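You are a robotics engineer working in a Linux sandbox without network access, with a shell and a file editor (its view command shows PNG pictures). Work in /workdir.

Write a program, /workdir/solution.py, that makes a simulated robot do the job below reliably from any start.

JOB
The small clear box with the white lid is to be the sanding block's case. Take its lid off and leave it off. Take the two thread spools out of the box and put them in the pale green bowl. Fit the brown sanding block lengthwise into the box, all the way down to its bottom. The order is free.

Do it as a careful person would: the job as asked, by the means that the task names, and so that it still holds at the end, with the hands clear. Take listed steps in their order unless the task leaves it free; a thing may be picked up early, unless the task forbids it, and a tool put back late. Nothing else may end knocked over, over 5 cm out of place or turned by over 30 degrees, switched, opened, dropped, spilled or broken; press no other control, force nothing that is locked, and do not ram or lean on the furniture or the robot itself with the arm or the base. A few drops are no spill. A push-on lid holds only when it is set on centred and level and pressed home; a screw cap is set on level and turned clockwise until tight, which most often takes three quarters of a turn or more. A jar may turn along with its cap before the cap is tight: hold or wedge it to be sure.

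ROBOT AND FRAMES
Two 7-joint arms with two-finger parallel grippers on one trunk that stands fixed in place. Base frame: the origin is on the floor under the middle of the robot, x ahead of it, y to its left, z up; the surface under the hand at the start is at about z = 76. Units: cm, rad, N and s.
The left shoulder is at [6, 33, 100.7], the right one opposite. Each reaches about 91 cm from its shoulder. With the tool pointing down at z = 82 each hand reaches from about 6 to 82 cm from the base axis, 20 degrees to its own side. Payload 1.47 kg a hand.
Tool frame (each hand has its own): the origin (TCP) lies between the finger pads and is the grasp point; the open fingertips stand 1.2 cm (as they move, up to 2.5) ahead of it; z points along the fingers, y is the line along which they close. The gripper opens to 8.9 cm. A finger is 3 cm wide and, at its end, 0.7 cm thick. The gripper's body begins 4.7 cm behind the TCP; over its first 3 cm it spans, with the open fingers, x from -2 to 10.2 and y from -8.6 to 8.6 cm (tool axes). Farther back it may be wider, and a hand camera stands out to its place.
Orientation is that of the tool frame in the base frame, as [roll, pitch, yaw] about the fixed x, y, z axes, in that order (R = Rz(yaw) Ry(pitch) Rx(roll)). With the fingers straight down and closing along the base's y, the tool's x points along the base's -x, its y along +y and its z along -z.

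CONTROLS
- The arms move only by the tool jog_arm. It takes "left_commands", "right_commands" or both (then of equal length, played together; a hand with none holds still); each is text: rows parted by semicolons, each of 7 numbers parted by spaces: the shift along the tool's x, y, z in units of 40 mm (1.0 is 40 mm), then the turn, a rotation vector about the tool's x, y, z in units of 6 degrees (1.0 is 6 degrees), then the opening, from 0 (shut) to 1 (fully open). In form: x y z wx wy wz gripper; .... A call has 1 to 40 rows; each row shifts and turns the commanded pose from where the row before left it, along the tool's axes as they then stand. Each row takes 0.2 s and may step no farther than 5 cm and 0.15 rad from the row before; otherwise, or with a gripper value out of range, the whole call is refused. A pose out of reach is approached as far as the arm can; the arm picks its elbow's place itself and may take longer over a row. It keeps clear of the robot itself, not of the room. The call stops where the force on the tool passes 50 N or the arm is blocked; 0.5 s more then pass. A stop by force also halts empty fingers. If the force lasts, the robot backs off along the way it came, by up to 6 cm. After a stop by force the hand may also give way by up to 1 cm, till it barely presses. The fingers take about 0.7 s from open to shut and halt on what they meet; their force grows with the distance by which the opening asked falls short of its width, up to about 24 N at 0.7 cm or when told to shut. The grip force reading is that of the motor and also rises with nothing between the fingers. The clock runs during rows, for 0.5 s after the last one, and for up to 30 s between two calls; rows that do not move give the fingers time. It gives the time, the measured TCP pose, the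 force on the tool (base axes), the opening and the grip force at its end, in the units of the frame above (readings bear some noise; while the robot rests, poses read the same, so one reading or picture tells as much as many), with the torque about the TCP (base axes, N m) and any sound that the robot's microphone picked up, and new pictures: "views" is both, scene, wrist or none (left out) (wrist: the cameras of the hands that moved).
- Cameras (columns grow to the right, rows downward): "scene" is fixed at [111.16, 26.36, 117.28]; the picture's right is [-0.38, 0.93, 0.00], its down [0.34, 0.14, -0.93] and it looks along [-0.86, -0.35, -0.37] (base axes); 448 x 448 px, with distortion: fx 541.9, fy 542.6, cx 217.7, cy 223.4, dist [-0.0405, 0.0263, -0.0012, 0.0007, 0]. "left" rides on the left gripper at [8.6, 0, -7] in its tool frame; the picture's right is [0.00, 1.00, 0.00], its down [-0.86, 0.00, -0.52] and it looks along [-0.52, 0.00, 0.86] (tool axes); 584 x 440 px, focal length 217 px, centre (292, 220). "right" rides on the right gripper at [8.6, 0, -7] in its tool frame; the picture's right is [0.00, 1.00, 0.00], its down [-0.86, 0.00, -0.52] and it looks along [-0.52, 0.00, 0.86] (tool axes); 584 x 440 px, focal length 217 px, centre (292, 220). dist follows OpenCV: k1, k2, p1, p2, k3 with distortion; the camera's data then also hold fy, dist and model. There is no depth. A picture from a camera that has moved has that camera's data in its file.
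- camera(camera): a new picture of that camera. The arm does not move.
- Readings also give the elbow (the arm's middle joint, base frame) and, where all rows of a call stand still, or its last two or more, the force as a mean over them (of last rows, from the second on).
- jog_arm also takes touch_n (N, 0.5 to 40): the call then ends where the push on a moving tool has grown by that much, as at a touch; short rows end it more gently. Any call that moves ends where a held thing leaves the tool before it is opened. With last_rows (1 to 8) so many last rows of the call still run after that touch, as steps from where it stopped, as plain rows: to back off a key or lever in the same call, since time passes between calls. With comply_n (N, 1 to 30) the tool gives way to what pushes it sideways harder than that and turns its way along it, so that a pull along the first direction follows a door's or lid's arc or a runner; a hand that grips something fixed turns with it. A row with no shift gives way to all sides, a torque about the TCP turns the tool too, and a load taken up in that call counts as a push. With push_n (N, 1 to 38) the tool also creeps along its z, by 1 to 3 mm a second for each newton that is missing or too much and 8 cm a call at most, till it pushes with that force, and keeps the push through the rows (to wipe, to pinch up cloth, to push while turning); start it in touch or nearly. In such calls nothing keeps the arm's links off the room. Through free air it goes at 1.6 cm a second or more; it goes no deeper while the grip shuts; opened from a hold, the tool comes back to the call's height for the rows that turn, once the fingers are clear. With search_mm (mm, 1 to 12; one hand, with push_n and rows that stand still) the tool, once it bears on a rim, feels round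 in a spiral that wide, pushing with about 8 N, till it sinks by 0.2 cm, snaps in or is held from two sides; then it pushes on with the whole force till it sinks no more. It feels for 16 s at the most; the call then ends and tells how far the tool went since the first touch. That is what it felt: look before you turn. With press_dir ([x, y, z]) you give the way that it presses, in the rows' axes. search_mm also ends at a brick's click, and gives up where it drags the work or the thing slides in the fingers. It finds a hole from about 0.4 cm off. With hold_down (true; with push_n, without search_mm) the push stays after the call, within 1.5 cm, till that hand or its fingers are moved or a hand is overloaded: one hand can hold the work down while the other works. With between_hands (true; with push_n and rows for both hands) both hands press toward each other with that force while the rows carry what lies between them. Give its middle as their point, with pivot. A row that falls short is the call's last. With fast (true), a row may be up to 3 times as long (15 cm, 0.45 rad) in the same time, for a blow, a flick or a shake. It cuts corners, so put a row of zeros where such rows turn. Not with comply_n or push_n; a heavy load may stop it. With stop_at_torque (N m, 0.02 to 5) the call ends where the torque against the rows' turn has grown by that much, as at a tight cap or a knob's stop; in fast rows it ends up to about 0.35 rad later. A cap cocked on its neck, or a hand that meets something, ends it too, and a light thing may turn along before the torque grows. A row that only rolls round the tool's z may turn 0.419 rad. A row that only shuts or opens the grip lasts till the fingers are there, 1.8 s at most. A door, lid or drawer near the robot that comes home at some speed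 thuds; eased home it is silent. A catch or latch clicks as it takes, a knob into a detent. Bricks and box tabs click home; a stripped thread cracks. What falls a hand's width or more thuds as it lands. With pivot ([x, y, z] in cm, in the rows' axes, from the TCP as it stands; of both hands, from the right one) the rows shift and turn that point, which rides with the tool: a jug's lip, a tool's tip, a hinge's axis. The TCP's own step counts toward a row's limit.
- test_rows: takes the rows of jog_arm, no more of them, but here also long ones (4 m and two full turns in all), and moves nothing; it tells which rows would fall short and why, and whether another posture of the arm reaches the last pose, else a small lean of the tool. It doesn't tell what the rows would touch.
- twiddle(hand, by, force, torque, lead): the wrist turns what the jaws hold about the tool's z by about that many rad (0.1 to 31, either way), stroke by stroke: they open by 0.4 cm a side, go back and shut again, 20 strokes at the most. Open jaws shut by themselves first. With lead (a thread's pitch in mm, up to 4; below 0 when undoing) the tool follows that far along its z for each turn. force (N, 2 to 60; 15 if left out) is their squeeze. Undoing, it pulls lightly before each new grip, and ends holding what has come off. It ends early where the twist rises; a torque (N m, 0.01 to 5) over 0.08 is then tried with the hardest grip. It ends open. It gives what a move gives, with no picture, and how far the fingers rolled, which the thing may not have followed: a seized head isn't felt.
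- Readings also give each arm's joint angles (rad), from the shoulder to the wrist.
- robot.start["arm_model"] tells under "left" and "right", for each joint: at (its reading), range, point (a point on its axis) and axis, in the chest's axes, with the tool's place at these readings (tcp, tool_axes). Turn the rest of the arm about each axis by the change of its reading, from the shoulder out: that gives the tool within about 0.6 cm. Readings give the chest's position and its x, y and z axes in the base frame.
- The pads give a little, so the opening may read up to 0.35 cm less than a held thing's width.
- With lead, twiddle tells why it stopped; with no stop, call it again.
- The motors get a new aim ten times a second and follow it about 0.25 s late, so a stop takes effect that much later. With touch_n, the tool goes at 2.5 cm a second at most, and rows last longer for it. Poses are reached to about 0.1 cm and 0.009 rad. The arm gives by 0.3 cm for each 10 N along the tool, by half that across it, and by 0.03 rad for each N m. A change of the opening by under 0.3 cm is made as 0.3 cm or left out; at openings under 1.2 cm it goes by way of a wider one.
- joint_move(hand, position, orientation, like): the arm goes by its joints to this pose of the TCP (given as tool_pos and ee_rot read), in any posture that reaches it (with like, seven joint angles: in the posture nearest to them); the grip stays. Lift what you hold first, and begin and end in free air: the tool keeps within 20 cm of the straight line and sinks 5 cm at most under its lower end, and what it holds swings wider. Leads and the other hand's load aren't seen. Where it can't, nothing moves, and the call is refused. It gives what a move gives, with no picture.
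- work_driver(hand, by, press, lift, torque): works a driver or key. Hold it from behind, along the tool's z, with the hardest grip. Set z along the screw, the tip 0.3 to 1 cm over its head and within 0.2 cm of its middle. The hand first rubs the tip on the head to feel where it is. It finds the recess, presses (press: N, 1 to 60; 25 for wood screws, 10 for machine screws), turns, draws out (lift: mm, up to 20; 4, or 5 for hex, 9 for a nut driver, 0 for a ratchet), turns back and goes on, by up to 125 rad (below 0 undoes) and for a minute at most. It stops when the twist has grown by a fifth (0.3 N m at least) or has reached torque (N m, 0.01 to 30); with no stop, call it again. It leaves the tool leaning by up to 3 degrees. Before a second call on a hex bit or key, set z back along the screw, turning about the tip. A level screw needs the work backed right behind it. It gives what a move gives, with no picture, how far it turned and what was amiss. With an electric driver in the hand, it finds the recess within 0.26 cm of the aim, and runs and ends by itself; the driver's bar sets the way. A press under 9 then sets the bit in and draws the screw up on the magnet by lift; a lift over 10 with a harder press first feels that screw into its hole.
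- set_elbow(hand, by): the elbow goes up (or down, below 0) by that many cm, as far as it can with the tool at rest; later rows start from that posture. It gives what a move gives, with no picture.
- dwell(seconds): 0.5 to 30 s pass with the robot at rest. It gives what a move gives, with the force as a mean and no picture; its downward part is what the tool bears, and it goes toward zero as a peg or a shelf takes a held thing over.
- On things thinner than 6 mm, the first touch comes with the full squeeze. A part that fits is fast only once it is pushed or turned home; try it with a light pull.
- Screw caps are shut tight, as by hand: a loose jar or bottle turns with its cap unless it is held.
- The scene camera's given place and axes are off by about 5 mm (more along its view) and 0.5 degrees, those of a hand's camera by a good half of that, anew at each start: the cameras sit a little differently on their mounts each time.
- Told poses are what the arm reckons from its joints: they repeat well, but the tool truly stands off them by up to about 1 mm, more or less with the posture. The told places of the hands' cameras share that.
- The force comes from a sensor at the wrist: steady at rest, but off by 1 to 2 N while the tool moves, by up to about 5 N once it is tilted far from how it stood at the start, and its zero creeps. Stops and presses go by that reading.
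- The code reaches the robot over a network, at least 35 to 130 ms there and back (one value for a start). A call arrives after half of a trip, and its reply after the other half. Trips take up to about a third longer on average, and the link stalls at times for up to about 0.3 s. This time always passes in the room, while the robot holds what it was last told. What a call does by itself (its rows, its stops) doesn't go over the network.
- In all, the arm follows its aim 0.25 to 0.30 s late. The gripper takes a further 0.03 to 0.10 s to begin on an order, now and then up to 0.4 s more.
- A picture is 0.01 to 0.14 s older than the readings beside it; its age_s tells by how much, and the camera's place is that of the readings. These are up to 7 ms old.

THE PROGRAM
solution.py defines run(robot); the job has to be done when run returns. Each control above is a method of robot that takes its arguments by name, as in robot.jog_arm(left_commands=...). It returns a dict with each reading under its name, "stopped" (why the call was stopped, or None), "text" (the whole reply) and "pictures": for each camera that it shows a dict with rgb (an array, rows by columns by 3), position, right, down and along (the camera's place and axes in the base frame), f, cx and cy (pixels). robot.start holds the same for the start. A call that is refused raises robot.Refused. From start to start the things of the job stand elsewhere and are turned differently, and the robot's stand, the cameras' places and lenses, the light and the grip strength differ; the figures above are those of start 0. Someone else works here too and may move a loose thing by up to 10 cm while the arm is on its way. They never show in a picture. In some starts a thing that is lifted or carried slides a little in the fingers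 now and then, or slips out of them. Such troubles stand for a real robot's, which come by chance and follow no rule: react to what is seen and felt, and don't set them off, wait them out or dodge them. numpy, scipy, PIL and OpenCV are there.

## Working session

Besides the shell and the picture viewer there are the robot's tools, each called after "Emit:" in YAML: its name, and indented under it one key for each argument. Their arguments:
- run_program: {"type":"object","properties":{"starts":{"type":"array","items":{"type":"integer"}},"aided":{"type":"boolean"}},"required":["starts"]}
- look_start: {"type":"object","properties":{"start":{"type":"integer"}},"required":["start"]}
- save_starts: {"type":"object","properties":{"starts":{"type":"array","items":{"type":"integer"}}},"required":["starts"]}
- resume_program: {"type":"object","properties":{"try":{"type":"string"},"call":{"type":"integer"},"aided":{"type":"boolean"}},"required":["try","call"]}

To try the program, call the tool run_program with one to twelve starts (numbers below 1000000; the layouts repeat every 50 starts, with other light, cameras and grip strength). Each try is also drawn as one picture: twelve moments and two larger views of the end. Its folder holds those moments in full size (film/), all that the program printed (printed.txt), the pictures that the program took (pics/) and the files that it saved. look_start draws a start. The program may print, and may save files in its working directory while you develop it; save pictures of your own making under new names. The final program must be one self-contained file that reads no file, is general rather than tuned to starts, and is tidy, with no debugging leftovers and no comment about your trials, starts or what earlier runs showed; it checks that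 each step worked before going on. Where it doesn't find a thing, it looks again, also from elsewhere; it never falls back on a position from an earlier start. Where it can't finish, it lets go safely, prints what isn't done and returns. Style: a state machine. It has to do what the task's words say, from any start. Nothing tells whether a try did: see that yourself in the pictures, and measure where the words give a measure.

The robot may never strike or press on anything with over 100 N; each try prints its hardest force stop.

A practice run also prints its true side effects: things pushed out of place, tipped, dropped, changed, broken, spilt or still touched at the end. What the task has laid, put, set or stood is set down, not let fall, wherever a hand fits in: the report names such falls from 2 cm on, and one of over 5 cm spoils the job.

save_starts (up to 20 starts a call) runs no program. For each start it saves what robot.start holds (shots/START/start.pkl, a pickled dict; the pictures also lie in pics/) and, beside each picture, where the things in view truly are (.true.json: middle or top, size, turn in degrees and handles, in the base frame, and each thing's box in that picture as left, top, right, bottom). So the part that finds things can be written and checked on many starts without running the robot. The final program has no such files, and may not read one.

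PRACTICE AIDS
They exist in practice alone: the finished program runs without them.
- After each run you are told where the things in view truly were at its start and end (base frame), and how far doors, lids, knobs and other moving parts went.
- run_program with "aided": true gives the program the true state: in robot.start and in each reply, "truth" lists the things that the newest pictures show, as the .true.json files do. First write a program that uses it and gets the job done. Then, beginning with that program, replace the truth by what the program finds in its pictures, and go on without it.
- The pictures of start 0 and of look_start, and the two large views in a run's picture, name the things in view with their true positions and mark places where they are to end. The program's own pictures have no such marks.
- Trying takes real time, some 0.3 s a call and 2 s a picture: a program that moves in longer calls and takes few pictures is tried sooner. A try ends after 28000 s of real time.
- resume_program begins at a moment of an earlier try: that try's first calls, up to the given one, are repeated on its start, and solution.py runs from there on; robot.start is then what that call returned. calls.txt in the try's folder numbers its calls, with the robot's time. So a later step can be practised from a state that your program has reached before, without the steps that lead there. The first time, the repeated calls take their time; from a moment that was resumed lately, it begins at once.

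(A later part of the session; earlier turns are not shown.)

```bash
cd /workdir; cat > lst.py <<'E'
import json,pickle,glob,os,sys
for s in sorted(int(x) for x in os.listdir('shots')):
    d=pickle.load(open(f'shots/{s}/start.pkl','rb'))
    t=json.load(open(f'shots/{s}/pics/000_scene.true.json'))['things']
    print(s,d['left_tool_pos'],d['right_tool_pos'],d['chest position'],d['pictures']['scene']['position'],d['pictures']['scene']['f'],d['pictures']['left']['f'])
    for o in t:
        if o['name'] in('notions box','bead bowl','thread spool','sanding block','lid'):
            print('    ',o['name'],o['centre'],o.get('size'),o.get('yaw'),o.get('tilt'),o.get('foot_top_z'))
    print('     other',[(o['name'],o['centre'][:2]) for o in t if 'size' in o and o['name'] not in('notions box','bead bowl','thread spool','sanding block','lid')])
E
python3 lst.py
```

```text
0 [43.25, 16.53, 100.96] [46.91, -22.31, 100.43] [0.0, 0.02, 100.71] [111.16  26.36 117.28] 541.9 217.3
     notions box [58.0, -10.0, 79.0] [16.2, 9.0, 6.1] 0.0 0 [76.0, 82.1]
     bead bowl [50.2, 15.9, 78.6] [12.0, 11.7, 5.1] 18.0 0 [76.0, 81.1]
     thread spool [61.0, -10.0, 78.5] [2.8, 2.8, 4.3] -90.0 0 [76.4, 80.7]
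     sanding block [63.9, 9.4, 77.5] [11.0, 6.2, 3.0] 77.0 0 [76.0, 79.0]
     lid [58.0, -10.0, 81.9] [17.0, 9.8, 1.7] 0.0 0 [81.1, 82.8]
     other [('spring clamp', [69.3, 25.5]), ('spring clamp', [71.3, 32.0])]
1 [45.63, 21.42, 106.11] [36.75, -13.58, 109.58] [0.01, -0.01, 100.7] [ 20.74 -63.05 112.64] 511.9 217.3
     notions box [53.0, -10.0, 79.0] [16.2, 9.0, 6.1] 0.0 0 [76.0, 82.1]
     thread spool [50.0, -10.0, 78.5] [2.8, 2.8, 4.3] -90.0 0 [76.4, 80.7]
     bead bowl [47.3, 28.4, 78.6] [12.0, 11.7, 5.1] 44.0 0 [76.0, 81.1]
     thread spool [56.0, -10.0, 78.5] [2.8, 2.8, 4.3] -90.0 0 [76.4, 80.7]
     sanding block [54.2, 6.2, 77.5] [11.0, 6.2, 3.0] 23.0 0 [76.0, 79.0]
     lid [53.0, -10.0, 81.9] [17.0, 9.8, 1.7] 0.0 0 [81.1, 82.8]
     other [('spring clamp', [64.3, 25.5]), ('spring clamp', [66.3, 32.0]), ('spring clamp', [65.6, 37.3]), ('spring clamp', [66.2, 42.9]), ('spring clamp', [66.0, 47.8])]
2 [36.32, 14.47, 107.97] [40.24, -22.83, 110.67] [0.0, -0.01, 100.71] [ 26.11 -66.85 114.53] 518.9 217.3
     notions box [63.0, -10.0, 79.0] [16.2, 9.0, 6.1] 0.0 0 [76.0, 82.1]
     thread spool [60.0, -10.0, 78.5] [2.8, 2.8, 4.3] -90.0 0 [76.4, 80.7]
     bead bowl [53.9, 5.8, 78.6] [12.0, 11.7, 5.1] 153.0 0 [76.0, 81.1]
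     thread spool [66.0, -10.0, 78.5] [2.8, 2.8, 4.3] -90.0 0 [76.4, 80.7]
     sanding block [61.3, 27.4, 77.5] [11.0, 6.2, 3.0] -22.0 0 [76.0, 79.0]
     lid [63.0, -10.0, 81.9] [17.0, 9.8, 1.7] 0.0 0 [81.1, 82.8]
     other []
3 [42.81, 17.6, 100.78] [36.16, -15.2, 109.43] [-0.01, 0.01, 100.7] [106.04  54.37 126.39] 469.3 217.3
     notions box [53.0, -10.0, 79.0] [16.2, 9.0, 6.1] 0.0 0 [76.0, 82.1]
     thread spool [50.0, -10.0, 78.5] [2.8, 2.8, 4.3] -90.0 0 [76.4, 80.7]
     bead bowl [48.9, 34.8, 78.6] [12.0, 11.7, 5.1] -20.0 0 [76.0, 81.1]
     thread spool [56.0, -10.0, 78.5] [2.8, 2.8, 4.3] -90.0 0 [76.4, 80.7]
     sanding block [63.7, 2.2, 77.5] [11.0, 6.2, 3.0] -50.0 0 [76.0, 79.0]
     lid [53.0, -10.0, 81.9] [17.0, 9.8, 1.7] 0.0 0 [81.1, 82.8]
     other [('spring clamp', [64.3, 25.5]), ('spring clamp', [66.3, 32.0]), ('spring clamp', [65.6, 37.3]), ('spring clamp', [66.2, 42.9]), ('spring clamp', [66.0, 47.8])]
4 [43.0, 17.15, 101.1] [41.43, -20.55, 102.1] [-0.0, -0.0, 100.71] [ 90.33  64.18 121.42] 492.0 217.3
     notions box [63.0, -10.0, 79.0] [16.2, 9.0, 6.1] 0.0 0 [76.0, 82.1]
     thread spool [60.0, -10.0, 78.5] [2.8, 2.8, 4.3] -90.0 0 [76.4, 80.7]
     bead bowl [57.5, 23.5, 78.6] [12.0, 11.7, 5.1] 18.0 0 [76.0, 81.1]
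     thread spool [66.0, -10.0, 78.5] [2.8, 2.8, 4.3] -90.0 0 [76.4, 80.7]
     sanding block [71.1, 14.9, 77.5] [11.0, 6.2, 3.0] 75.0 0 [76.0, 79.0]
     lid [63.0, -10.0, 81.9] [17.0, 9.8, 1.7] 0.0 0 [81.1, 82.8]
     other [('spring clamp', [74.3, 25.5]), ('spring clamp', [76.3, 32.0])]
5 [42.64, 18.0, 102.87] [42.62, -18.1, 107.89] [0.01, -0.01, 100.71] [ 73.5  -59.08 117.16] 583.1 217.3
     notions box [58.0, -5.0, 79.0] [16.2, 9.0, 6.1] 0.0 0 [76.0, 82.1]
     thread spool [55.0, -5.0, 78.5] [2.8, 2.8, 4.3] -90.0 0 [76.4, 80.7]
     bead bowl [58.7, 32.6, 78.6] [12.0, 11.7, 5.1] -4.0 0 [76.0, 81.1]
     thread spool [61.0, -5.0, 78.5] [2.8, 2.8, 4.3] -90.0 0 [76.4, 80.7]
     sanding block [55.3, 13.8, 77.5] [11.0, 6.2, 3.0] 75.0 0 [76.0, 79.0]
     lid [58.0, -5.0, 81.9] [17.0, 9.8, 1.7] 0.0 0 [81.1, 82.8]
     other [('spring clamp', [69.3, 30.5]), ('spring clamp', [71.3, 37.0])]
6 [37.88, 10.0, 107.28] [41.04, -21.43, 108.69] [0.0, 0.0, 100.68] [102.78  42.29 118.92] 532.7 217.3
     notions box [58.0, -10.0, 79.0] [16.2, 9.0, 6.1] 0.0 0 [76.0, 82.1]
     thread spool [55.0, -10.0, 78.5] [2.8, 2.8, 4.3] -90.0 0 [76.4, 80.7]
     bead bowl [46.7, 12.3, 78.6] [12.0, 11.7, 5.1] 123.0 0 [76.0, 81.1]
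     thread spool [61.0, -10.0, 78.5] [2.8, 2.8, 4.3] -90.0 0 [76.4, 80.7]
     sanding block [65.9, 6.3, 77.5] [11.0, 6.2, 3.0] 178.0 0 [76.0, 79.0]
     lid [58.0, -10.0, 81.9] [17.0, 9.8, 1.7] 0.0 0 [81.1, 82.8]
     other []
7 [38.67, 6.29, 106.33] [38.65, -25.39, 105.54] [-0.01, -0.01, 100.71] [ 34.97  73.36 123.33] 476.5 217.3
     notions box [53.0, -15.0, 79.0] [16.2, 9.0, 6.1] 0.0 0 [76.0, 82.1]
     thread spool [50.0, -15.0, 78.5] [2.8, 2.8, 4.3] -90.0 0 [76.4, 80.7]
     bead bowl [43.2, 17.9, 78.6] [12.0, 11.7, 5.1] 175.0 0 [76.0, 81.1]
     thread spool [56.0, -15.0, 78.5] [2.8, 2.8, 4.3] -90.0 0 [76.4, 80.7]
     sanding block [68.2, 4.3, 77.5] [11.0, 6.2, 3.0] -85.0 0 [76.0, 79.0]
     lid [53.0, -15.0, 81.9] [17.0, 9.8, 1.7] 0.0 0 [81.1, 82.8]
     other [('spring clamp', [64.3, 20.5])]
8 [43.79, 14.91, 100.45] [46.91, -26.47, 100.09] [-0.0, 0.0, 100.69] [ 78.57  60.25 119.67] 542.5 217.3
     notions box [63.0, -10.0, 79.0] [16.2, 9.0, 6.1] 0.0 0 [76.0, 82.1]
     thread spool [60.0, -10.0, 78.5] [2.8, 2.8, 4.3] -90.0 0 [76.4, 80.7]
     bead bowl [56.6, 5.3, 78.6] [12.0, 11.7, 5.1] 31.0 0 [76.0, 81.1]
     thread spool [66.0, -10.0, 78.5] [2.8, 2.8, 4.3] -90.0 0 [76.4, 80.7]
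     sanding block [75.6, 6.3, 77.5] [11.0, 6.2, 3.0] 110.0 0 [76.0, 79.0]
     lid [63.0, -10.0, 81.9] [17.0, 9.8, 1.7] 0.0 0 [81.1, 82.8]
     other [('spring clamp', [74.3, 25.5]), ('spring clamp', [76.3, 32.0])]
9 [43.06, 16.87, 100.96] [42.05, -19.26, 106.91] [-0.02, -0.0, 100.7] [ 77.4   79.38 122.32] 483.9 217.3
     notions box [63.0, -10.0, 79.0] [16.2, 9.0, 6.1] 0.0 0 [76.0, 82.1]
     thread spool [60.0, -10.0, 78.5] [2.8, 2.8, 4.3] -90.0 0 [76.4, 80.7]
     bead bowl [54.2, 31.5, 78.6] [12.0, 11.7, 5.1] -121.0 0 [76.0, 81.1]
     thread spool [66.0, -10.0, 78.5] [2.8, 2.8, 4.3] -90.0 0 [76.4, 80.7]
     sanding block [61.4, 2.0, 77.5] [11.0, 6.2, 3.0] 4.0 0 [76.0, 79.0]
     lid [63.0, -10.0, 81.9] [17.0, 9.8, 1.7] 0.0 0 [81.1, 82.8]
     other [('spring clamp', [74.3, 25.5]), ('spring clamp', [76.3, 32.0])]
10 [45.04, 10.76, 104.9] [42.33, -18.71, 101.88] [-0.02, -0.0, 100.71] [ 39.6  -70.61 118.27] 576.7 217.3
     notions box [58.0, -10.0, 79.0] [16.2, 9.0, 6.1] 0.0 0 [76.0, 82.1]
     thread spool [55.0, -10.0, 78.5] [2.8, 2.8, 4.3] -90.0 0 [76.4, 80.7]
     bead bowl [50.8, 5.1, 78.6] [12.0, 11.7, 5.1] 175.0 0 [76.0, 81.1]
     thread spool [61.0, -10.0, 78.5] [2.8, 2.8, 4.3] -90.0 0 [76.4, 80.7]
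     sanding block [67.4, 10.5, 77.5] [11.0, 6.2, 3.0] 148.0 0 [76.0, 79.0]
     lid [58.0, -10.0, 81.9] [17.0, 9.8, 1.7] 0.0 0 [81.1, 82.8]
     other [('spring clamp', [69.3, 25.5]), ('spring clamp', [71.3, 32.0])]
11 [37.57, 11.27, 109.35] [42.64, -17.99, 102.7] [-0.0, 0.02, 100.69] [ 37.87  69.03 132.55] 529.0 217.3
     notions box [53.0, -10.0, 79.0] [16.2, 9.0, 6.1] 0.0 0 [76.0, 82.1]
     thread spool [50.0, -10.0, 78.5] [2.8, 2.8, 4.3] -90.0 0 [76.4, 80.7]
     bead bowl [45.8, 19.4, 78.6] [12.0, 11.7, 5.1] -162.0 0 [76.0, 81.1]
     thread spool [56.0, -10.0, 78.5] [2.8, 2.8, 4.3] -90.0 0 [76.4, 80.7]
     sanding block [54.5, 4.3, 77.5] [11.0, 6.2, 3.0] -141.0 0 [76.0, 79.0]
     lid [53.0, -10.0, 81.9] [17.0, 9.8, 1.7] 0.0 0 [81.1, 82.8]
     other [('spring clamp', [64.3, 25.5])]
12 [37.16, 12.39, 107.77] [35.97, -15.56, 110.15] [-0.0, 0.01, 100.7] [ 89.11 -90.91 125.65] 583.1 217.3
     notions box [58.0, -10.0, 79.0] [16.2, 9.0, 6.1] 0.0 0 [76.0, 82.1]
     thread spool [55.0, -10.0, 78.5] [2.8, 2.8, 4.3] -90.0 0 [76.4, 80.7]
     bead bowl [54.9, 26.7, 78.6] [12.0, 11.7, 5.1] 172.0 0 [76.0, 81.1]
     thread spool [61.0, -10.0, 78.5] [2.8, 2.8, 4.3] -90.0 0 [76.4, 80.7]
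     sanding block [65.1, 11.8, 77.5] [11.0, 6.2, 3.0] -76.0 0 [76.0, 79.0]
     lid [58.0, -10.0, 81.9] [17.0, 9.8, 1.7] 0.0 0 [81.1, 82.8]
     other []
13 [45.7, 22.45, 105.62] [43.45, -15.95, 104.04] [-0.01, 0.01, 100.71] [ 21.79 -59.16 106.76] 583.1 217.3
     notions box [58.0, -5.0, 79.0] [16.2, 9.0, 6.1] 0.0 0 [76.0, 82.1]
     thread spool [55.0, -5.0, 78.5] [2.8, 2.8, 4.3] -90.0 0 [76.4, 80.7]
     bead bowl [57.6, 10.5, 78.6] [12.0, 11.7, 5.1] -62.0 0 [76.0, 81.1]
     thread spool [61.0, -5.0, 78.5] [2.8, 2.8, 4.3] -90.0 0 [76.4, 80.7]
     sanding block [72.2, 9.5, 77.5] [11.0, 6.2, 3.0] 80.0 0 [76.0, 79.0]
     lid [58.0, -5.0, 81.9] [17.0, 9.8, 1.7] 0.0 0 [81.1, 82.8]
     other [('spring clamp', [69.3, 30.5]), ('spring clamp', [71.3, 37.0]), ('spring clamp', [70.6, 42.3])]
14 [43.05, 16.91, 107.61] [40.99, -21.51, 105.7] [-0.02, -0.0, 100.7] [ 94.85  73.95 121.85] 494.4 217.3
     notions box [63.0, -10.0, 79.0] [16.2, 9.0, 6.1] 0.0 0 [76.0, 82.1]
     thread spool [60.0, -10.0, 78.5] [2.8, 2.8, 4.3] -90.0 0 [76.4, 80.7]
     bead bowl [60.1, 33.6, 78.6] [12.0, 11.7, 5.1] 65.0 0 [76.0, 81.1]
     thread spool [66.0, -10.0, 78.5] [2.8, 2.8, 4.3] -90.0 0 [76.4, 80.7]
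     sanding block [67.3, 12.3, 77.5] [11.0, 6.2, 3.0] 171.0 0 [76.0, 79.0]
     lid [63.0, -10.0, 81.9] [17.0, 9.8, 1.7] 0.0 0 [81.1, 82.8]
     other [('spring clamp', [74.3, 25.5])]
15 [44.91, 10.96, 99.68] [41.65, -20.19, 102.58] [-0.01, 0.0, 100.69] [110.23  47.95 117.99] 459.1 217.3
     notions box [58.0, -15.0, 79.0] [16.2, 9.0, 6.1] 0.0 0 [76.0, 82.1]
     thread spool [55.0, -15.0, 78.5] [2.8, 2.8, 4.3] -90.0 0 [76.4, 80.7]
     bead bowl [51.2, 24.9, 78.6] [12.0, 11.7, 5.1] 46.0 0 [76.0, 81.1]
     thread spool [61.0, -15.0, 78.5] [2.8, 2.8, 4.3] -90.0 0 [76.4, 80.7]
     sanding block [46.6, 1.0, 77.5] [11.0, 6.2, 3.0] -116.0 0 [76.0, 79.0]
     lid [58.0, -15.0, 81.9] [17.0, 9.8, 1.7] 0.0 0 [81.1, 82.8]
     other [('spring clamp', [69.3, 20.5]), ('spring clamp', [71.3, 27.0]), ('spring clamp', [70.6, 32.3]), ('spring clamp', [71.2, 37.9])]
16 [44.84, 11.74, 104.18] [47.89, -33.4, 102.7] [0.01, -0.01, 100.7] [ 57.83  62.71 120.23] 476.4 217.3
     notions box [53.0, -15.0, 79.0] [16.2, 9.0, 6.1] 0.0 0 [76.0, 82.1]
     thread spool [50.0, -15.0, 78.5] [2.8, 2.8, 4.3] -90.0 0 [76.4, 80.7]
     bead bowl [43.9, 9.2, 78.6] [12.0, 11.7, 5.1] 110.0 0 [76.0, 81.1]
     thread spool [56.0, -15.0, 78.5] [2.8, 2.8, 4.3] -90.0 0 [76.4, 80.7]
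     sanding block [61.2, -3.3, 77.5] [11.0, 6.2, 3.0] 91.0 0 [76.0, 79.0]
     lid [53.0, -15.0, 81.9] [17.0, 9.8, 1.7] 0.0 0 [81.1, 82.8]
     other [('spring clamp', [64.3, 20.5]), ('spring clamp', [66.3, 27.0]), ('spring clamp', [65.6, 32.3]), ('glue gun', [83.6, -38.2]), ('spring clamp', [66.2, 37.9])]
17 [44.82, 25.73, 100.51] [42.85, -17.57, 102.68] [-0.0, -0.0, 100.7] [ 43.91 -63.86 111.77] 558.4 217.3
     notions box [58.0, -5.0, 79.0] [16.2, 9.0, 6.1] 0.0 0 [76.0, 82.1]
     thread spool [55.0, -5.0, 78.5] [2.8, 2.8, 4.3] -90.0 0 [76.4, 80.7]
     bead bowl [46.8, 32.1, 78.6] [12.0, 11.7, 5.1] -104.0 0 [76.0, 81.1]
     thread spool [61.0, -5.0, 78.5] [2.8, 2.8, 4.3] -90.0 0 [76.4, 80.7]
     sanding block [65.5, 19.8, 77.5] [11.0, 6.2, 3.0] -107.0 0 [76.0, 79.0]
     lid [58.0, -5.0, 81.9] [17.0, 9.8, 1.7] 0.0 0 [81.1, 82.8]
     other [('spring clamp', [69.3, 30.5]), ('spring clamp', [71.3, 37.0]), ('spring clamp', [70.6, 42.3]), ('spring clamp', [71.2, 47.9]), ('spring clamp', [71.0, 52.8])]
18 [43.94, 14.51, 103.99] [41.17, -21.16, 103.04] [0.0, -0.0, 100.7] [ 66.61  70.92 124.71] 452.0 217.3
     notions box [53.0, -15.0, 79.0] [16.2, 9.0, 6.1] 0.0 0 [76.0, 82.1]
     thread spool [50.0, -15.0, 78.5] [2.8, 2.8, 4.3] -90.0 0 [76.4, 80.7]
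     bead bowl [46.1, 18.9, 78.6] [12.0, 11.7, 5.1] 158.0 0 [76.0, 81.1]
     thread spool [56.0, -15.0, 78.5] [2.8, 2.8, 4.3] -90.0 0 [76.4, 80.7]
     sanding block [65.7, 9.1, 77.5] [11.0, 6.2, 3.0] -168.0 0 [76.0, 79.0]
     lid [53.0, -15.0, 81.9] [17.0, 9.8, 1.7] 0.0 0 [81.1, 82.8]
     other [('spring clamp', [64.3, 20.5]), ('spring clamp', [66.3, 27.0]), ('spring clamp', [65.6, 32.3]), ('spring clamp', [66.2, 37.9]), ('spring clamp', [66.0, 42.8])]
19 [37.86, 10.19, 110.39] [39.91, -23.43, 107.19] [-0.01, 0.01, 100.7] [ 76.49 -64.78 108.89] 583.1 217.3
     notions box [53.0, -10.0, 79.0] [16.2, 9.0, 6.1] 0.0 0 [76.0, 82.1]
     thread spool [50.0, -10.0, 78.5] [2.8, 2.8, 4.3] -90.0 0 [76.4, 80.7]
     bead bowl [41.8, 23.1, 78.6] [12.0, 11.7, 5.1] -18.0 0 [76.0, 81.1]
     thread spool [56.0, -10.0, 78.5] [2.8, 2.8, 4.3] -90.0 0 [76.4, 80.7]
     sanding block [61.0, 3.4, 77.5] [11.0, 6.2, 3.0] -119.0 0 [76.0, 79.0]
     lid [53.0, -10.0, 81.9] [17.0, 9.8, 1.7] 0.0 0 [81.1, 82.8]
     other []
20 [44.26, 13.41, 100.62] [42.26, -32.63, 103.57] [-0.02, -0.0, 100.69] [ 80.24  69.55 120.83] 410.9 217.3
     notions box [53.0, -15.0, 79.0] [16.2, 9.0, 6.1] 0.0 0 [76.0, 82.1]
     thread spool [50.0, -15.0, 78.5] [2.8, 2.8, 4.3] -90.0 0 [76.4, 80.7]
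     bead bowl [43.6, 21.8, 78.6] [12.0, 11.7, 5.1] 139.0 0 [76.0, 81.1]
     thread spool [56.0, -15.0, 78.5] [2.8, 2.8, 4.3] -90.0 0 [76.4, 80.7]
     sanding block [67.8, -9.1, 77.5] [11.0, 6.2, 3.0] -81.0 0 [76.0, 79.0]
     lid [53.0, -15.0, 81.9] [17.0, 9.8, 1.7] 0.0 0 [81.1, 82.8]
     other [('spring clamp', [64.3, 20.5]), ('spring clamp', [66.3, 27.0]), ('spring clamp', [65.6, 32.3]), ('spring clamp', [66.2, 37.9]), ('spring clamp', [66.0, 42.8])]
21 [43.92, 14.58, 106.66] [45.96, -20.87, 99.67] [-0.0, -0.01, 100.69] [ 68.67  73.8  124.4 ] 460.5 217.3
     notions box [58.0, -10.0, 79.0] [16.2, 9.0, 6.1] 0.0 0 [76.0, 82.1]
     thread spool [55.0, -10.0, 78.5] [2.8, 2.8, 4.3] -90.0 0 [76.4, 80.7]
     bead bowl [52.4, 23.1, 78.6] [12.0, 11.7, 5.1] -57.0 0 [76.0, 81.1]
     thread spool [61.0, -10.0, 78.5] [2.8, 2.8, 4.3] -90.0 0 [76.4, 80.7]
     sanding block [73.0, 6.5, 77.5] [11.0, 6.2, 3.0] -93.0 0 [76.0, 79.0]
     lid [58.0, -10.0, 81.9] [17.0, 9.8, 1.7] 0.0 0 [81.1, 82.8]
     other [('spring clamp', [69.3, 25.5]), ('spring clamp', [71.3, 32.0])]
22 [38.43, 7.64, 106.94] [40.96, -21.6, 106.84] [0.0, 0.0, 100.71] [ 15.38 -63.69 114.28] 537.8 217.3
     notions box [58.0, -15.0, 79.0] [16.2, 9.0, 6.1] 0.0 0 [76.0, 82.1]
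     thread spool [55.0, -15.0, 78.5] [2.8, 2.8, 4.3] -90.0 0 [76.4, 80.7]
     bead bowl [54.1, -1.2, 78.6] [12.0, 11.7, 5.1] 177.0 0 [76.0, 81.1]
     thread spool [61.0, -15.0, 78.5] [2.8, 2.8, 4.3] -90.0 0 [76.4, 80.7]
     sanding block [66.1, 11.8, 77.5] [11.0, 6.2, 3.0] -168.0 0 [76.0, 79.0]
     lid [58.0, -15.0, 81.9] [17.0, 9.8, 1.7] 0.0 0 [81.1, 82.8]
     other []
23 [42.9, 17.26, 104.52] [38.62, -25.48, 105.91] [-0.0, -0.01, 100.7] [ 98.78 -99.03 128.66] 583.1 217.3
     notions box [63.0, -10.0, 79.0] [16.2, 9.0, 6.1] 0.0 0 [76.0, 82.1]
     thread spool [60.0, -10.0, 78.5] [2.8, 2.8, 4.3] -90.0 0 [76.4, 80.7]
     bead bowl [52.2, 5.1, 78.6] [12.0, 11.7, 5.1] -157.0 0 [76.0, 81.1]
     thread spool [66.0, -10.0, 78.5] [2.8, 2.8, 4.3] -90.0 0 [76.4, 80.7]
     sanding block [76.8, 2.0, 77.5] [11.0, 6.2, 3.0] -95.0 0 [76.0, 79.0]
     lid [63.0, -10.0, 81.9] [17.0, 9.8, 1.7] 0.0 0 [81.1, 82.8]
     other [('spring clamp', [74.3, 25.5])]
24 [44.66, 12.19, 101.54] [40.59, -22.23, 108.19] [0.0, -0.01, 100.71] [ 99.41  56.57 121.72] 505.4 217.3
     notions box [58.0, -10.0, 79.0] [16.2, 9.0, 6.1] 0.0 0 [76.0, 82.1]
     thread spool [55.0, -10.0, 78.5] [2.8, 2.8, 4.3] -90.0 0 [76.4, 80.7]
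     bead bowl [59.5, 26.0, 78.6] [12.0, 11.7, 5.1] 84.0 0 [76.0, 81.1]
     thread spool [61.0, -10.0, 78.5] [2.8, 2.8, 4.3] -90.0 0 [76.4, 80.7]
     sanding block [58.0, 0.4, 77.5] [11.0, 6.2, 3.0] 172.0 0 [76.0, 79.0]
     lid [58.0, -10.0, 81.9] [17.0, 9.8, 1.7] 0.0 0 [81.1, 82.8]
     other [('spring clamp', [69.3, 25.5]), ('spring clamp', [71.3, 32.0]), ('spring clamp', [70.6, 37.3])]
25 [37.42, 11.52, 108.9] [45.83, -26.38, 101.01] [-0.01, -0.01, 100.71] [107.8   90.92 139.74] 583.1 217.3
     notions box [58.0, -15.0, 79.0] [16.2, 9.0, 6.1] 0.0 0 [76.0, 82.1]
     thread spool [55.0, -15.0, 78.5] [2.8, 2.8, 4.3] -90.0 0 [76.4, 80.7]
     bead bowl [47.3, 26.4, 78.6] [12.0, 11.7, 5.1] -10.0 0 [76.0, 81.1]
     thread spool [61.0, -15.0, 78.5] [2.8, 2.8, 4.3] -90.0 0 [76.4, 80.7]
     sanding block [65.9, 11.2, 77.5] [11.0, 6.2, 3.0] 12.0 0 [76.0, 79.0]
     lid [58.0, -15.0, 81.9] [17.0, 9.8, 1.7] 0.0 0 [81.1, 82.8]
     other []
26 [43.9, 14.64, 105.12] [41.8, -20.03, 102.95] [-0.0, -0.01, 100.71] [  7.63  62.88 131.07] 504.5 217.3
     notions box [53.0, -10.0, 79.0] [16.2, 9.0, 6.1] 0.0 0 [76.0, 82.1]
     thread spool [50.0, -10.0, 78.5] [2.8, 2.8, 4.3] -90.0 0 [76.4, 80.7]
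     bead bowl [51.2, 29.4, 78.6] [12.0, 11.7, 5.1] -23.0 0 [76.0, 81.1]
     thread spool [56.0, -10.0, 78.5] [2.8, 2.8, 4.3] -90.0 0 [76.4, 80.7]
     sanding block [61.9, 12.4, 77.5] [11.0, 6.2, 3.0] 134.0 0 [76.0, 79.0]
     lid [53.0, -10.0, 81.9] [17.0, 9.8, 1.7] 0.0 0 [81.1, 82.8]
     other [('spring clamp', [64.3, 25.5]), ('spring clamp', [66.3, 32.0]), ('spring clamp', [65.6, 37.3])]
27 [36.48, 14.18, 107.79] [42.88, -17.54, 105.34] [-0.01, -0.01, 100.71] [ 72.68  68.74 121.6 ] 514.1 217.3
     notions box [58.0, -10.0, 79.0] [16.2, 9.0, 6.1] 0.0 0 [76.0, 82.1]
     thread spool [55.0, -10.0, 78.5] [2.8, 2.8, 4.3] -90.0 0 [76.4, 80.7]
     bead bowl [53.3, 19.0, 78.6] [12.0, 11.7, 5.1] -145.0 0 [76.0, 81.1]
     thread spool [61.0, -10.0, 78.5] [2.8, 2.8, 4.3] -90.0 0 [76.4, 80.7]
     sanding block [65.6, 2.8, 77.5] [11.0, 6.2, 3.0] 72.0 0 [76.0, 79.0]
     lid [58.0, -10.0, 81.9] [17.0, 9.8, 1.7] 0.0 0 [81.1, 82.8]
     other []
28 [45.15, 10.32, 104.51] [42.91, -26.07, 106.58] [0.01, -0.0, 100.72] [128.09  38.37 118.88] 524.4 217.3
     notions box [68.0, -20.0, 79.0] [16.2, 9.0, 6.1] 0.0 0 [76.0, 82.1]
     thread spool [65.0, -20.0, 78.5] [2.8, 2.8, 4.3] -90.0 0 [76.4, 80.7]
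     bead bowl [67.8, 15.3, 78.6] [12.0, 11.7, 5.1] 23.0 0 [76.0, 81.1]
     thread spool [71.0, -20.0, 78.5] [2.8, 2.8, 4.3] -90.0 0 [76.4, 80.7]
     sanding block [79.0, -4.4, 77.5] [11.0, 6.2, 3.0] 25.0 0 [76.0, 79.0]
     lid [68.0, -20.0, 81.9] [17.0, 9.8, 1.7] 0.0 0 [81.1, 82.8]
     other [('spring clamp', [79.3, 15.5])]
29 [41.68, 20.12, 109.03] [40.67, -22.12, 106.61] [-0.01, -0.01, 100.69] [ 77.59  64.91 135.67] 460.1 217.3
     notions box [58.0, -10.0, 79.0] [16.2, 9.0, 6.1] 0.0 0 [76.0, 82.1]
     thread spool [55.0, -10.0, 78.5] [2.8, 2.8, 4.3] -90.0 0 [76.4, 80.7]
     bead bowl [49.8, 29.8, 78.6] [12.0, 11.7, 5.1] 110.0 0 [76.0, 81.1]
     thread spool [61.0, -10.0, 78.5] [2.8, 2.8, 4.3] -90.0 0 [76.4, 80.7]
     sanding block [53.6, 13.7, 77.5] [11.0, 6.2, 3.0] 149.0 0 [76.0, 79.0]
     lid [58.0, -10.0, 81.9] [17.0, 9.8, 1.7] 0.0 0 [81.1, 82.8]
     other [('spring clamp', [69.3, 25.5])]
30 [45.02, 10.68, 103.63] [37.95, -26.52, 109.39] [0.02, -0.01, 100.71] [106.65  47.44 121.02] 469.1 217.3
     notions box [58.0, -20.0, 79.0] [16.2, 9.0, 6.1] 0.0 0 [76.0, 82.1]
     thread spool [55.0, -20.0, 78.5] [2.8, 2.8, 4.3] -90.0 0 [76.4, 80.7]
     bead bowl [46.4, 15.7, 78.6] [12.0, 11.7, 5.1] -19.0 0 [76.0, 81.1]
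     thread spool [61.0, -20.0, 78.5] [2.8, 2.8, 4.3] -90.0 0 [76.4, 80.7]
     sanding block [70.2, 7.0, 77.5] [11.0, 6.2, 3.0] 6.0 0 [76.0, 79.0]
     lid [58.0, -20.0, 81.9] [17.0, 9.8, 1.7] 0.0 0 [81.1, 82.8]
     other [('spring clamp', [69.3, 15.5]), ('spring clamp', [71.3, 22.0]), ('spring clamp', [70.6, 27.3]), ('spring clamp', [71.2, 32.9])]
31 [43.18, 16.7, 106.48] [42.07, -19.4, 102.68] [-0.01, -0.01, 100.69] [ 80.79  44.22 157.56] 439.9 217.3
     notions box [63.0, -15.0, 79.0] [16.2, 9.0, 6.1] 0.0 0 [76.0, 82.1]
     bead bowl [52.5, 23.3, 78.6] [12.0, 11.7, 5.1] -67.0 0 [76.0, 81.1]
     sanding block [67.0, -2.5, 77.5] [11.0, 6.2, 3.0] -114.0 0 [76.0, 79.0]
     lid [63.0, -15.0, 81.9] [17.0, 9.8, 1.7] 0.0 0 [81.1, 82.8]
     other [('spring clamp', [74.3, 20.5])]
32 [37.27, 11.99, 110.49] [43.03, -16.89, 107.58] [0.0, 0.01, 100.7] [ 45.12 -70.01 110.69] 569.2 217.3
     notions box [58.0, -10.0, 79.0] [16.2, 9.0, 6.1] 0.0 0 [76.0, 82.1]
     thread spool [55.0, -10.0, 78.5] [2.8, 2.8, 4.3] -90.0 0 [76.4, 80.7]
     bead bowl [48.2, 17.3, 78.6] [12.0, 11.7, 5.1] -99.0 0 [76.0, 81.1]
     thread spool [61.0, -10.0, 78.5] [2.8, 2.8, 4.3] -90.0 0 [76.4, 80.7]
     sanding block [62.4, 9.0, 77.5] [11.0, 6.2, 3.0] -98.0 0 [76.0, 79.0]
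     lid [58.0, -10.0, 81.9] [17.0, 9.8, 1.7] 0.0 0 [81.1, 82.8]
     other []
33 [40.89, 21.68, 105.75] [42.7, -17.94, 106.88] [-0.0, 0.0, 100.7] [ 17.82 -58.27 112.24] 479.5 217.3
     notions box [58.0, -5.0, 79.0] [16.2, 9.0, 6.1] 0.0 0 [76.0, 82.1]
     thread spool [55.0, -5.0, 78.5] [2.8, 2.8, 4.3] -90.0 0 [76.4, 80.7]
     bead bowl [48.5, 30.4, 78.6] [12.0, 11.7, 5.1] -25.0 0 [76.0, 81.1]
     thread spool [61.0, -5.0, 78.5] [2.8, 2.8, 4.3] -90.0 0 [76.4, 80.7]
     sanding block [65.3, 7.9, 77.5] [11.0, 6.2, 3.0] -63.0 0 [76.0, 79.0]
     lid [58.0, -5.0, 81.9] [17.0, 9.8, 1.7] 0.0 0 [81.1, 82.8]
     other [('spring clamp', [69.3, 30.5]), ('spring clamp', [71.3, 37.0])]
34 [40.65, 22.09, 106.68] [43.49, -15.81, 100.75] [-0.0, 0.01, 100.71] [ 81.52  75.38 122.45] 503.1 217.3
     notions box [53.0, -5.0, 79.0] [16.2, 9.0, 6.1] 0.0 0 [76.0, 82.1]
     thread spool [50.0, -5.0, 78.5] [2.8, 2.8, 4.3] -90.0 0 [76.4, 80.7]
     bead bowl [51.0, 32.1, 78.6] [12.0, 11.7, 5.1] -145.0 0 [76.0, 81.1]
     thread spool [56.0, -5.0, 78.5] [2.8, 2.8, 4.3] -90.0 0 [76.4, 80.7]
     sanding block [67.3, 16.8, 77.5] [11.0, 6.2, 3.0] 102.0 0 [76.0, 79.0]
     lid [53.0, -5.0, 81.9] [17.0, 9.8, 1.7] 0.0 0 [81.1, 82.8]
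     other [('spring clamp', [64.3, 30.5]), ('spring clamp', [66.3, 37.0])]
35 [44.19, 13.79, 104.41] [47.79, -26.84, 99.87] [0.01, 0.01, 100.7] [110.36   8.91 140.15] 534.4 217.3
     notions box [63.0, -10.0, 79.0] [16.2, 9.0, 6.1] 0.0 0 [76.0, 82.1]
     bead bowl [57.4, 7.9, 78.6] [12.0, 11.7, 5.1] -142.0 0 [76.0, 81.1]
     sanding block [71.0, 9.9, 77.5] [11.0, 6.2, 3.0] 83.0 0 [76.0, 79.0]
     lid [63.0, -10.0, 81.9] [17.0, 9.8, 1.7] 0.0 0 [81.1, 82.8]
     other [('spring clamp', [74.3, 25.5])]
36 [37.35, 11.8, 108.15] [40.39, -22.57, 103.17] [0.01, 0.0, 100.7] [ 16.79 -67.57 114.87] 502.7 217.3
     notions box [53.0, -15.0, 79.0] [16.2, 9.0, 6.1] 0.0 0 [76.0, 82.1]
     thread spool [50.0, -15.0, 78.5] [2.8, 2.8, 4.3] -90.0 0 [76.4, 80.7]
     bead bowl [46.3, 19.8, 78.6] [12.0, 11.7, 5.1] 176.0 0 [76.0, 81.1]
     thread spool [56.0, -15.0, 78.5] [2.8, 2.8, 4.3] -90.0 0 [76.4, 80.7]
     sanding block [48.5, -1.6, 77.5] [11.0, 6.2, 3.0] 141.0 0 [76.0, 79.0]
     lid [53.0, -15.0, 81.9] [17.0, 9.8, 1.7] 0.0 0 [81.1, 82.8]
     other [('spring clamp', [64.3, 20.5])]
37 [43.57, 15.77, 103.09] [43.34, -16.2, 102.35] [0.02, -0.02, 100.69] [ 96.39 -52.39 107.88] 543.3 217.3
     notions box [58.0, -10.0, 79.0] [16.2, 9.0, 6.1] 0.0 0 [76.0, 82.1]
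     thread spool [55.0, -10.0, 78.5] [2.8, 2.8, 4.3] -90.0 0 [76.4, 80.7]
     bead bowl [68.0, 10.6, 78.6] [12.0, 11.7, 5.1] 23.0 0 [76.0, 81.1]
     thread spool [61.0, -10.0, 78.5] [2.8, 2.8, 4.3] -90.0 0 [76.4, 80.7]
     sanding block [58.0, 30.3, 77.5] [11.0, 6.2, 3.0] -108.0 0 [76.0, 79.0]
     lid [58.0, -10.0, 81.9] [17.0, 9.8, 1.7] 0.0 0 [81.1, 82.8]
     other [('spring clamp', [69.3, 25.5]), ('spring clamp', [71.3, 32.0]), ('spring clamp', [70.6, 37.3])]
38 [42.47, 18.45, 100.77] [42.99, -17.35, 99.65] [-0.01, 0.0, 100.72] [ 39.8  -62.09 115.77] 577.2 217.3
     notions box [63.0, -10.0, 79.0] [16.2, 9.0, 6.1] 0.0 0 [76.0, 82.1]
     thread spool [60.0, -10.0, 78.5] [2.8, 2.8, 4.3] -90.0 0 [76.4, 80.7]
     bead bowl [63.3, 30.6, 78.6] [12.0, 11.7, 5.1] 29.0 0 [76.0, 81.1]
     thread spool [66.0, -10.0, 78.5] [2.8, 2.8, 4.3] -90.0 0 [76.4, 80.7]
     sanding block [57.0, 7.2, 77.5] [11.0, 6.2, 3.0] 138.0 0 [76.0, 79.0]
     lid [63.0, -10.0, 81.9] [17.0, 9.8, 1.7] 0.0 0 [81.1, 82.8]
     other [('spring clamp', [74.3, 25.5]), ('spring clamp', [76.3, 32.0]), ('spring clamp', [75.6, 37.3])]
39 [43.5, 15.83, 106.05] [42.5, -18.26, 104.09] [-0.0, 0.01, 100.69] [ 32.79 -65.8  110.85] 527.1 217.3
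     notions box [63.0, -10.0, 79.0] [16.2, 9.0, 6.1] 0.0 0 [76.0, 82.1]
     thread spool [60.0, -10.0, 78.5] [2.8, 2.8, 4.3] -90.0 0 [76.4, 80.7]
     bead bowl [57.2, 18.0, 78.6] [12.0, 11.7, 5.1] 80.0 0 [76.0, 81.1]
     thread spool [66.0, -10.0, 78.5] [2.8, 2.8, 4.3] -90.0 0 [76.4, 80.7]
     sanding block [75.6, 12.0, 77.5] [11.0, 6.2, 3.0] 165.0 0 [76.0, 79.0]
     lid [63.0, -10.0, 81.9] [17.0, 9.8, 1.7] 0.0 0 [81.1, 82.8]
     other [('spring clamp', [74.3, 25.5])]
```

```bash
cd /workdir; mkdir -p v; cat > mont.py <<'E'
import pickle,sys,numpy as np,cv2
def mont(ims,cols):
    h=max(i.shape[0] for i in ims);w=max(i.shape[1] for i in ims)
    rows=(len(ims)+cols-1)//cols
    M=np.zeros((rows*h,cols*w,3),np.uint8)
    for k,i in enumerate(ims):
        M[k//cols*h:k//cols*h+i.shape[0],k%cols*w:k%cols*w+i.shape[1]]=i
    return M
if __name__=='__main__':
    cam=sys.argv[1];a=int(sys.argv[2]);b=int(sys.argv[3])
    ims=[]
    for s in range(a,b):
        im=pickle.load(open(f'shots/{s}/start.pkl','rb'))['pictures'][cam]['rgb'][...,::-1].copy()
        cv2.putText(im,str(s),(5,20),0,0.7,(0,0,255),2);ims.append(im)
    cv2.imwrite(f'v/{cam}_{a}.png',mont(ims,4 if cam=='scene' else 3))
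E
python3 mont.py scene 0 12; python3 mont.py right 0 9; python3 mont.py left 9 18
```

```text
(no output)
```

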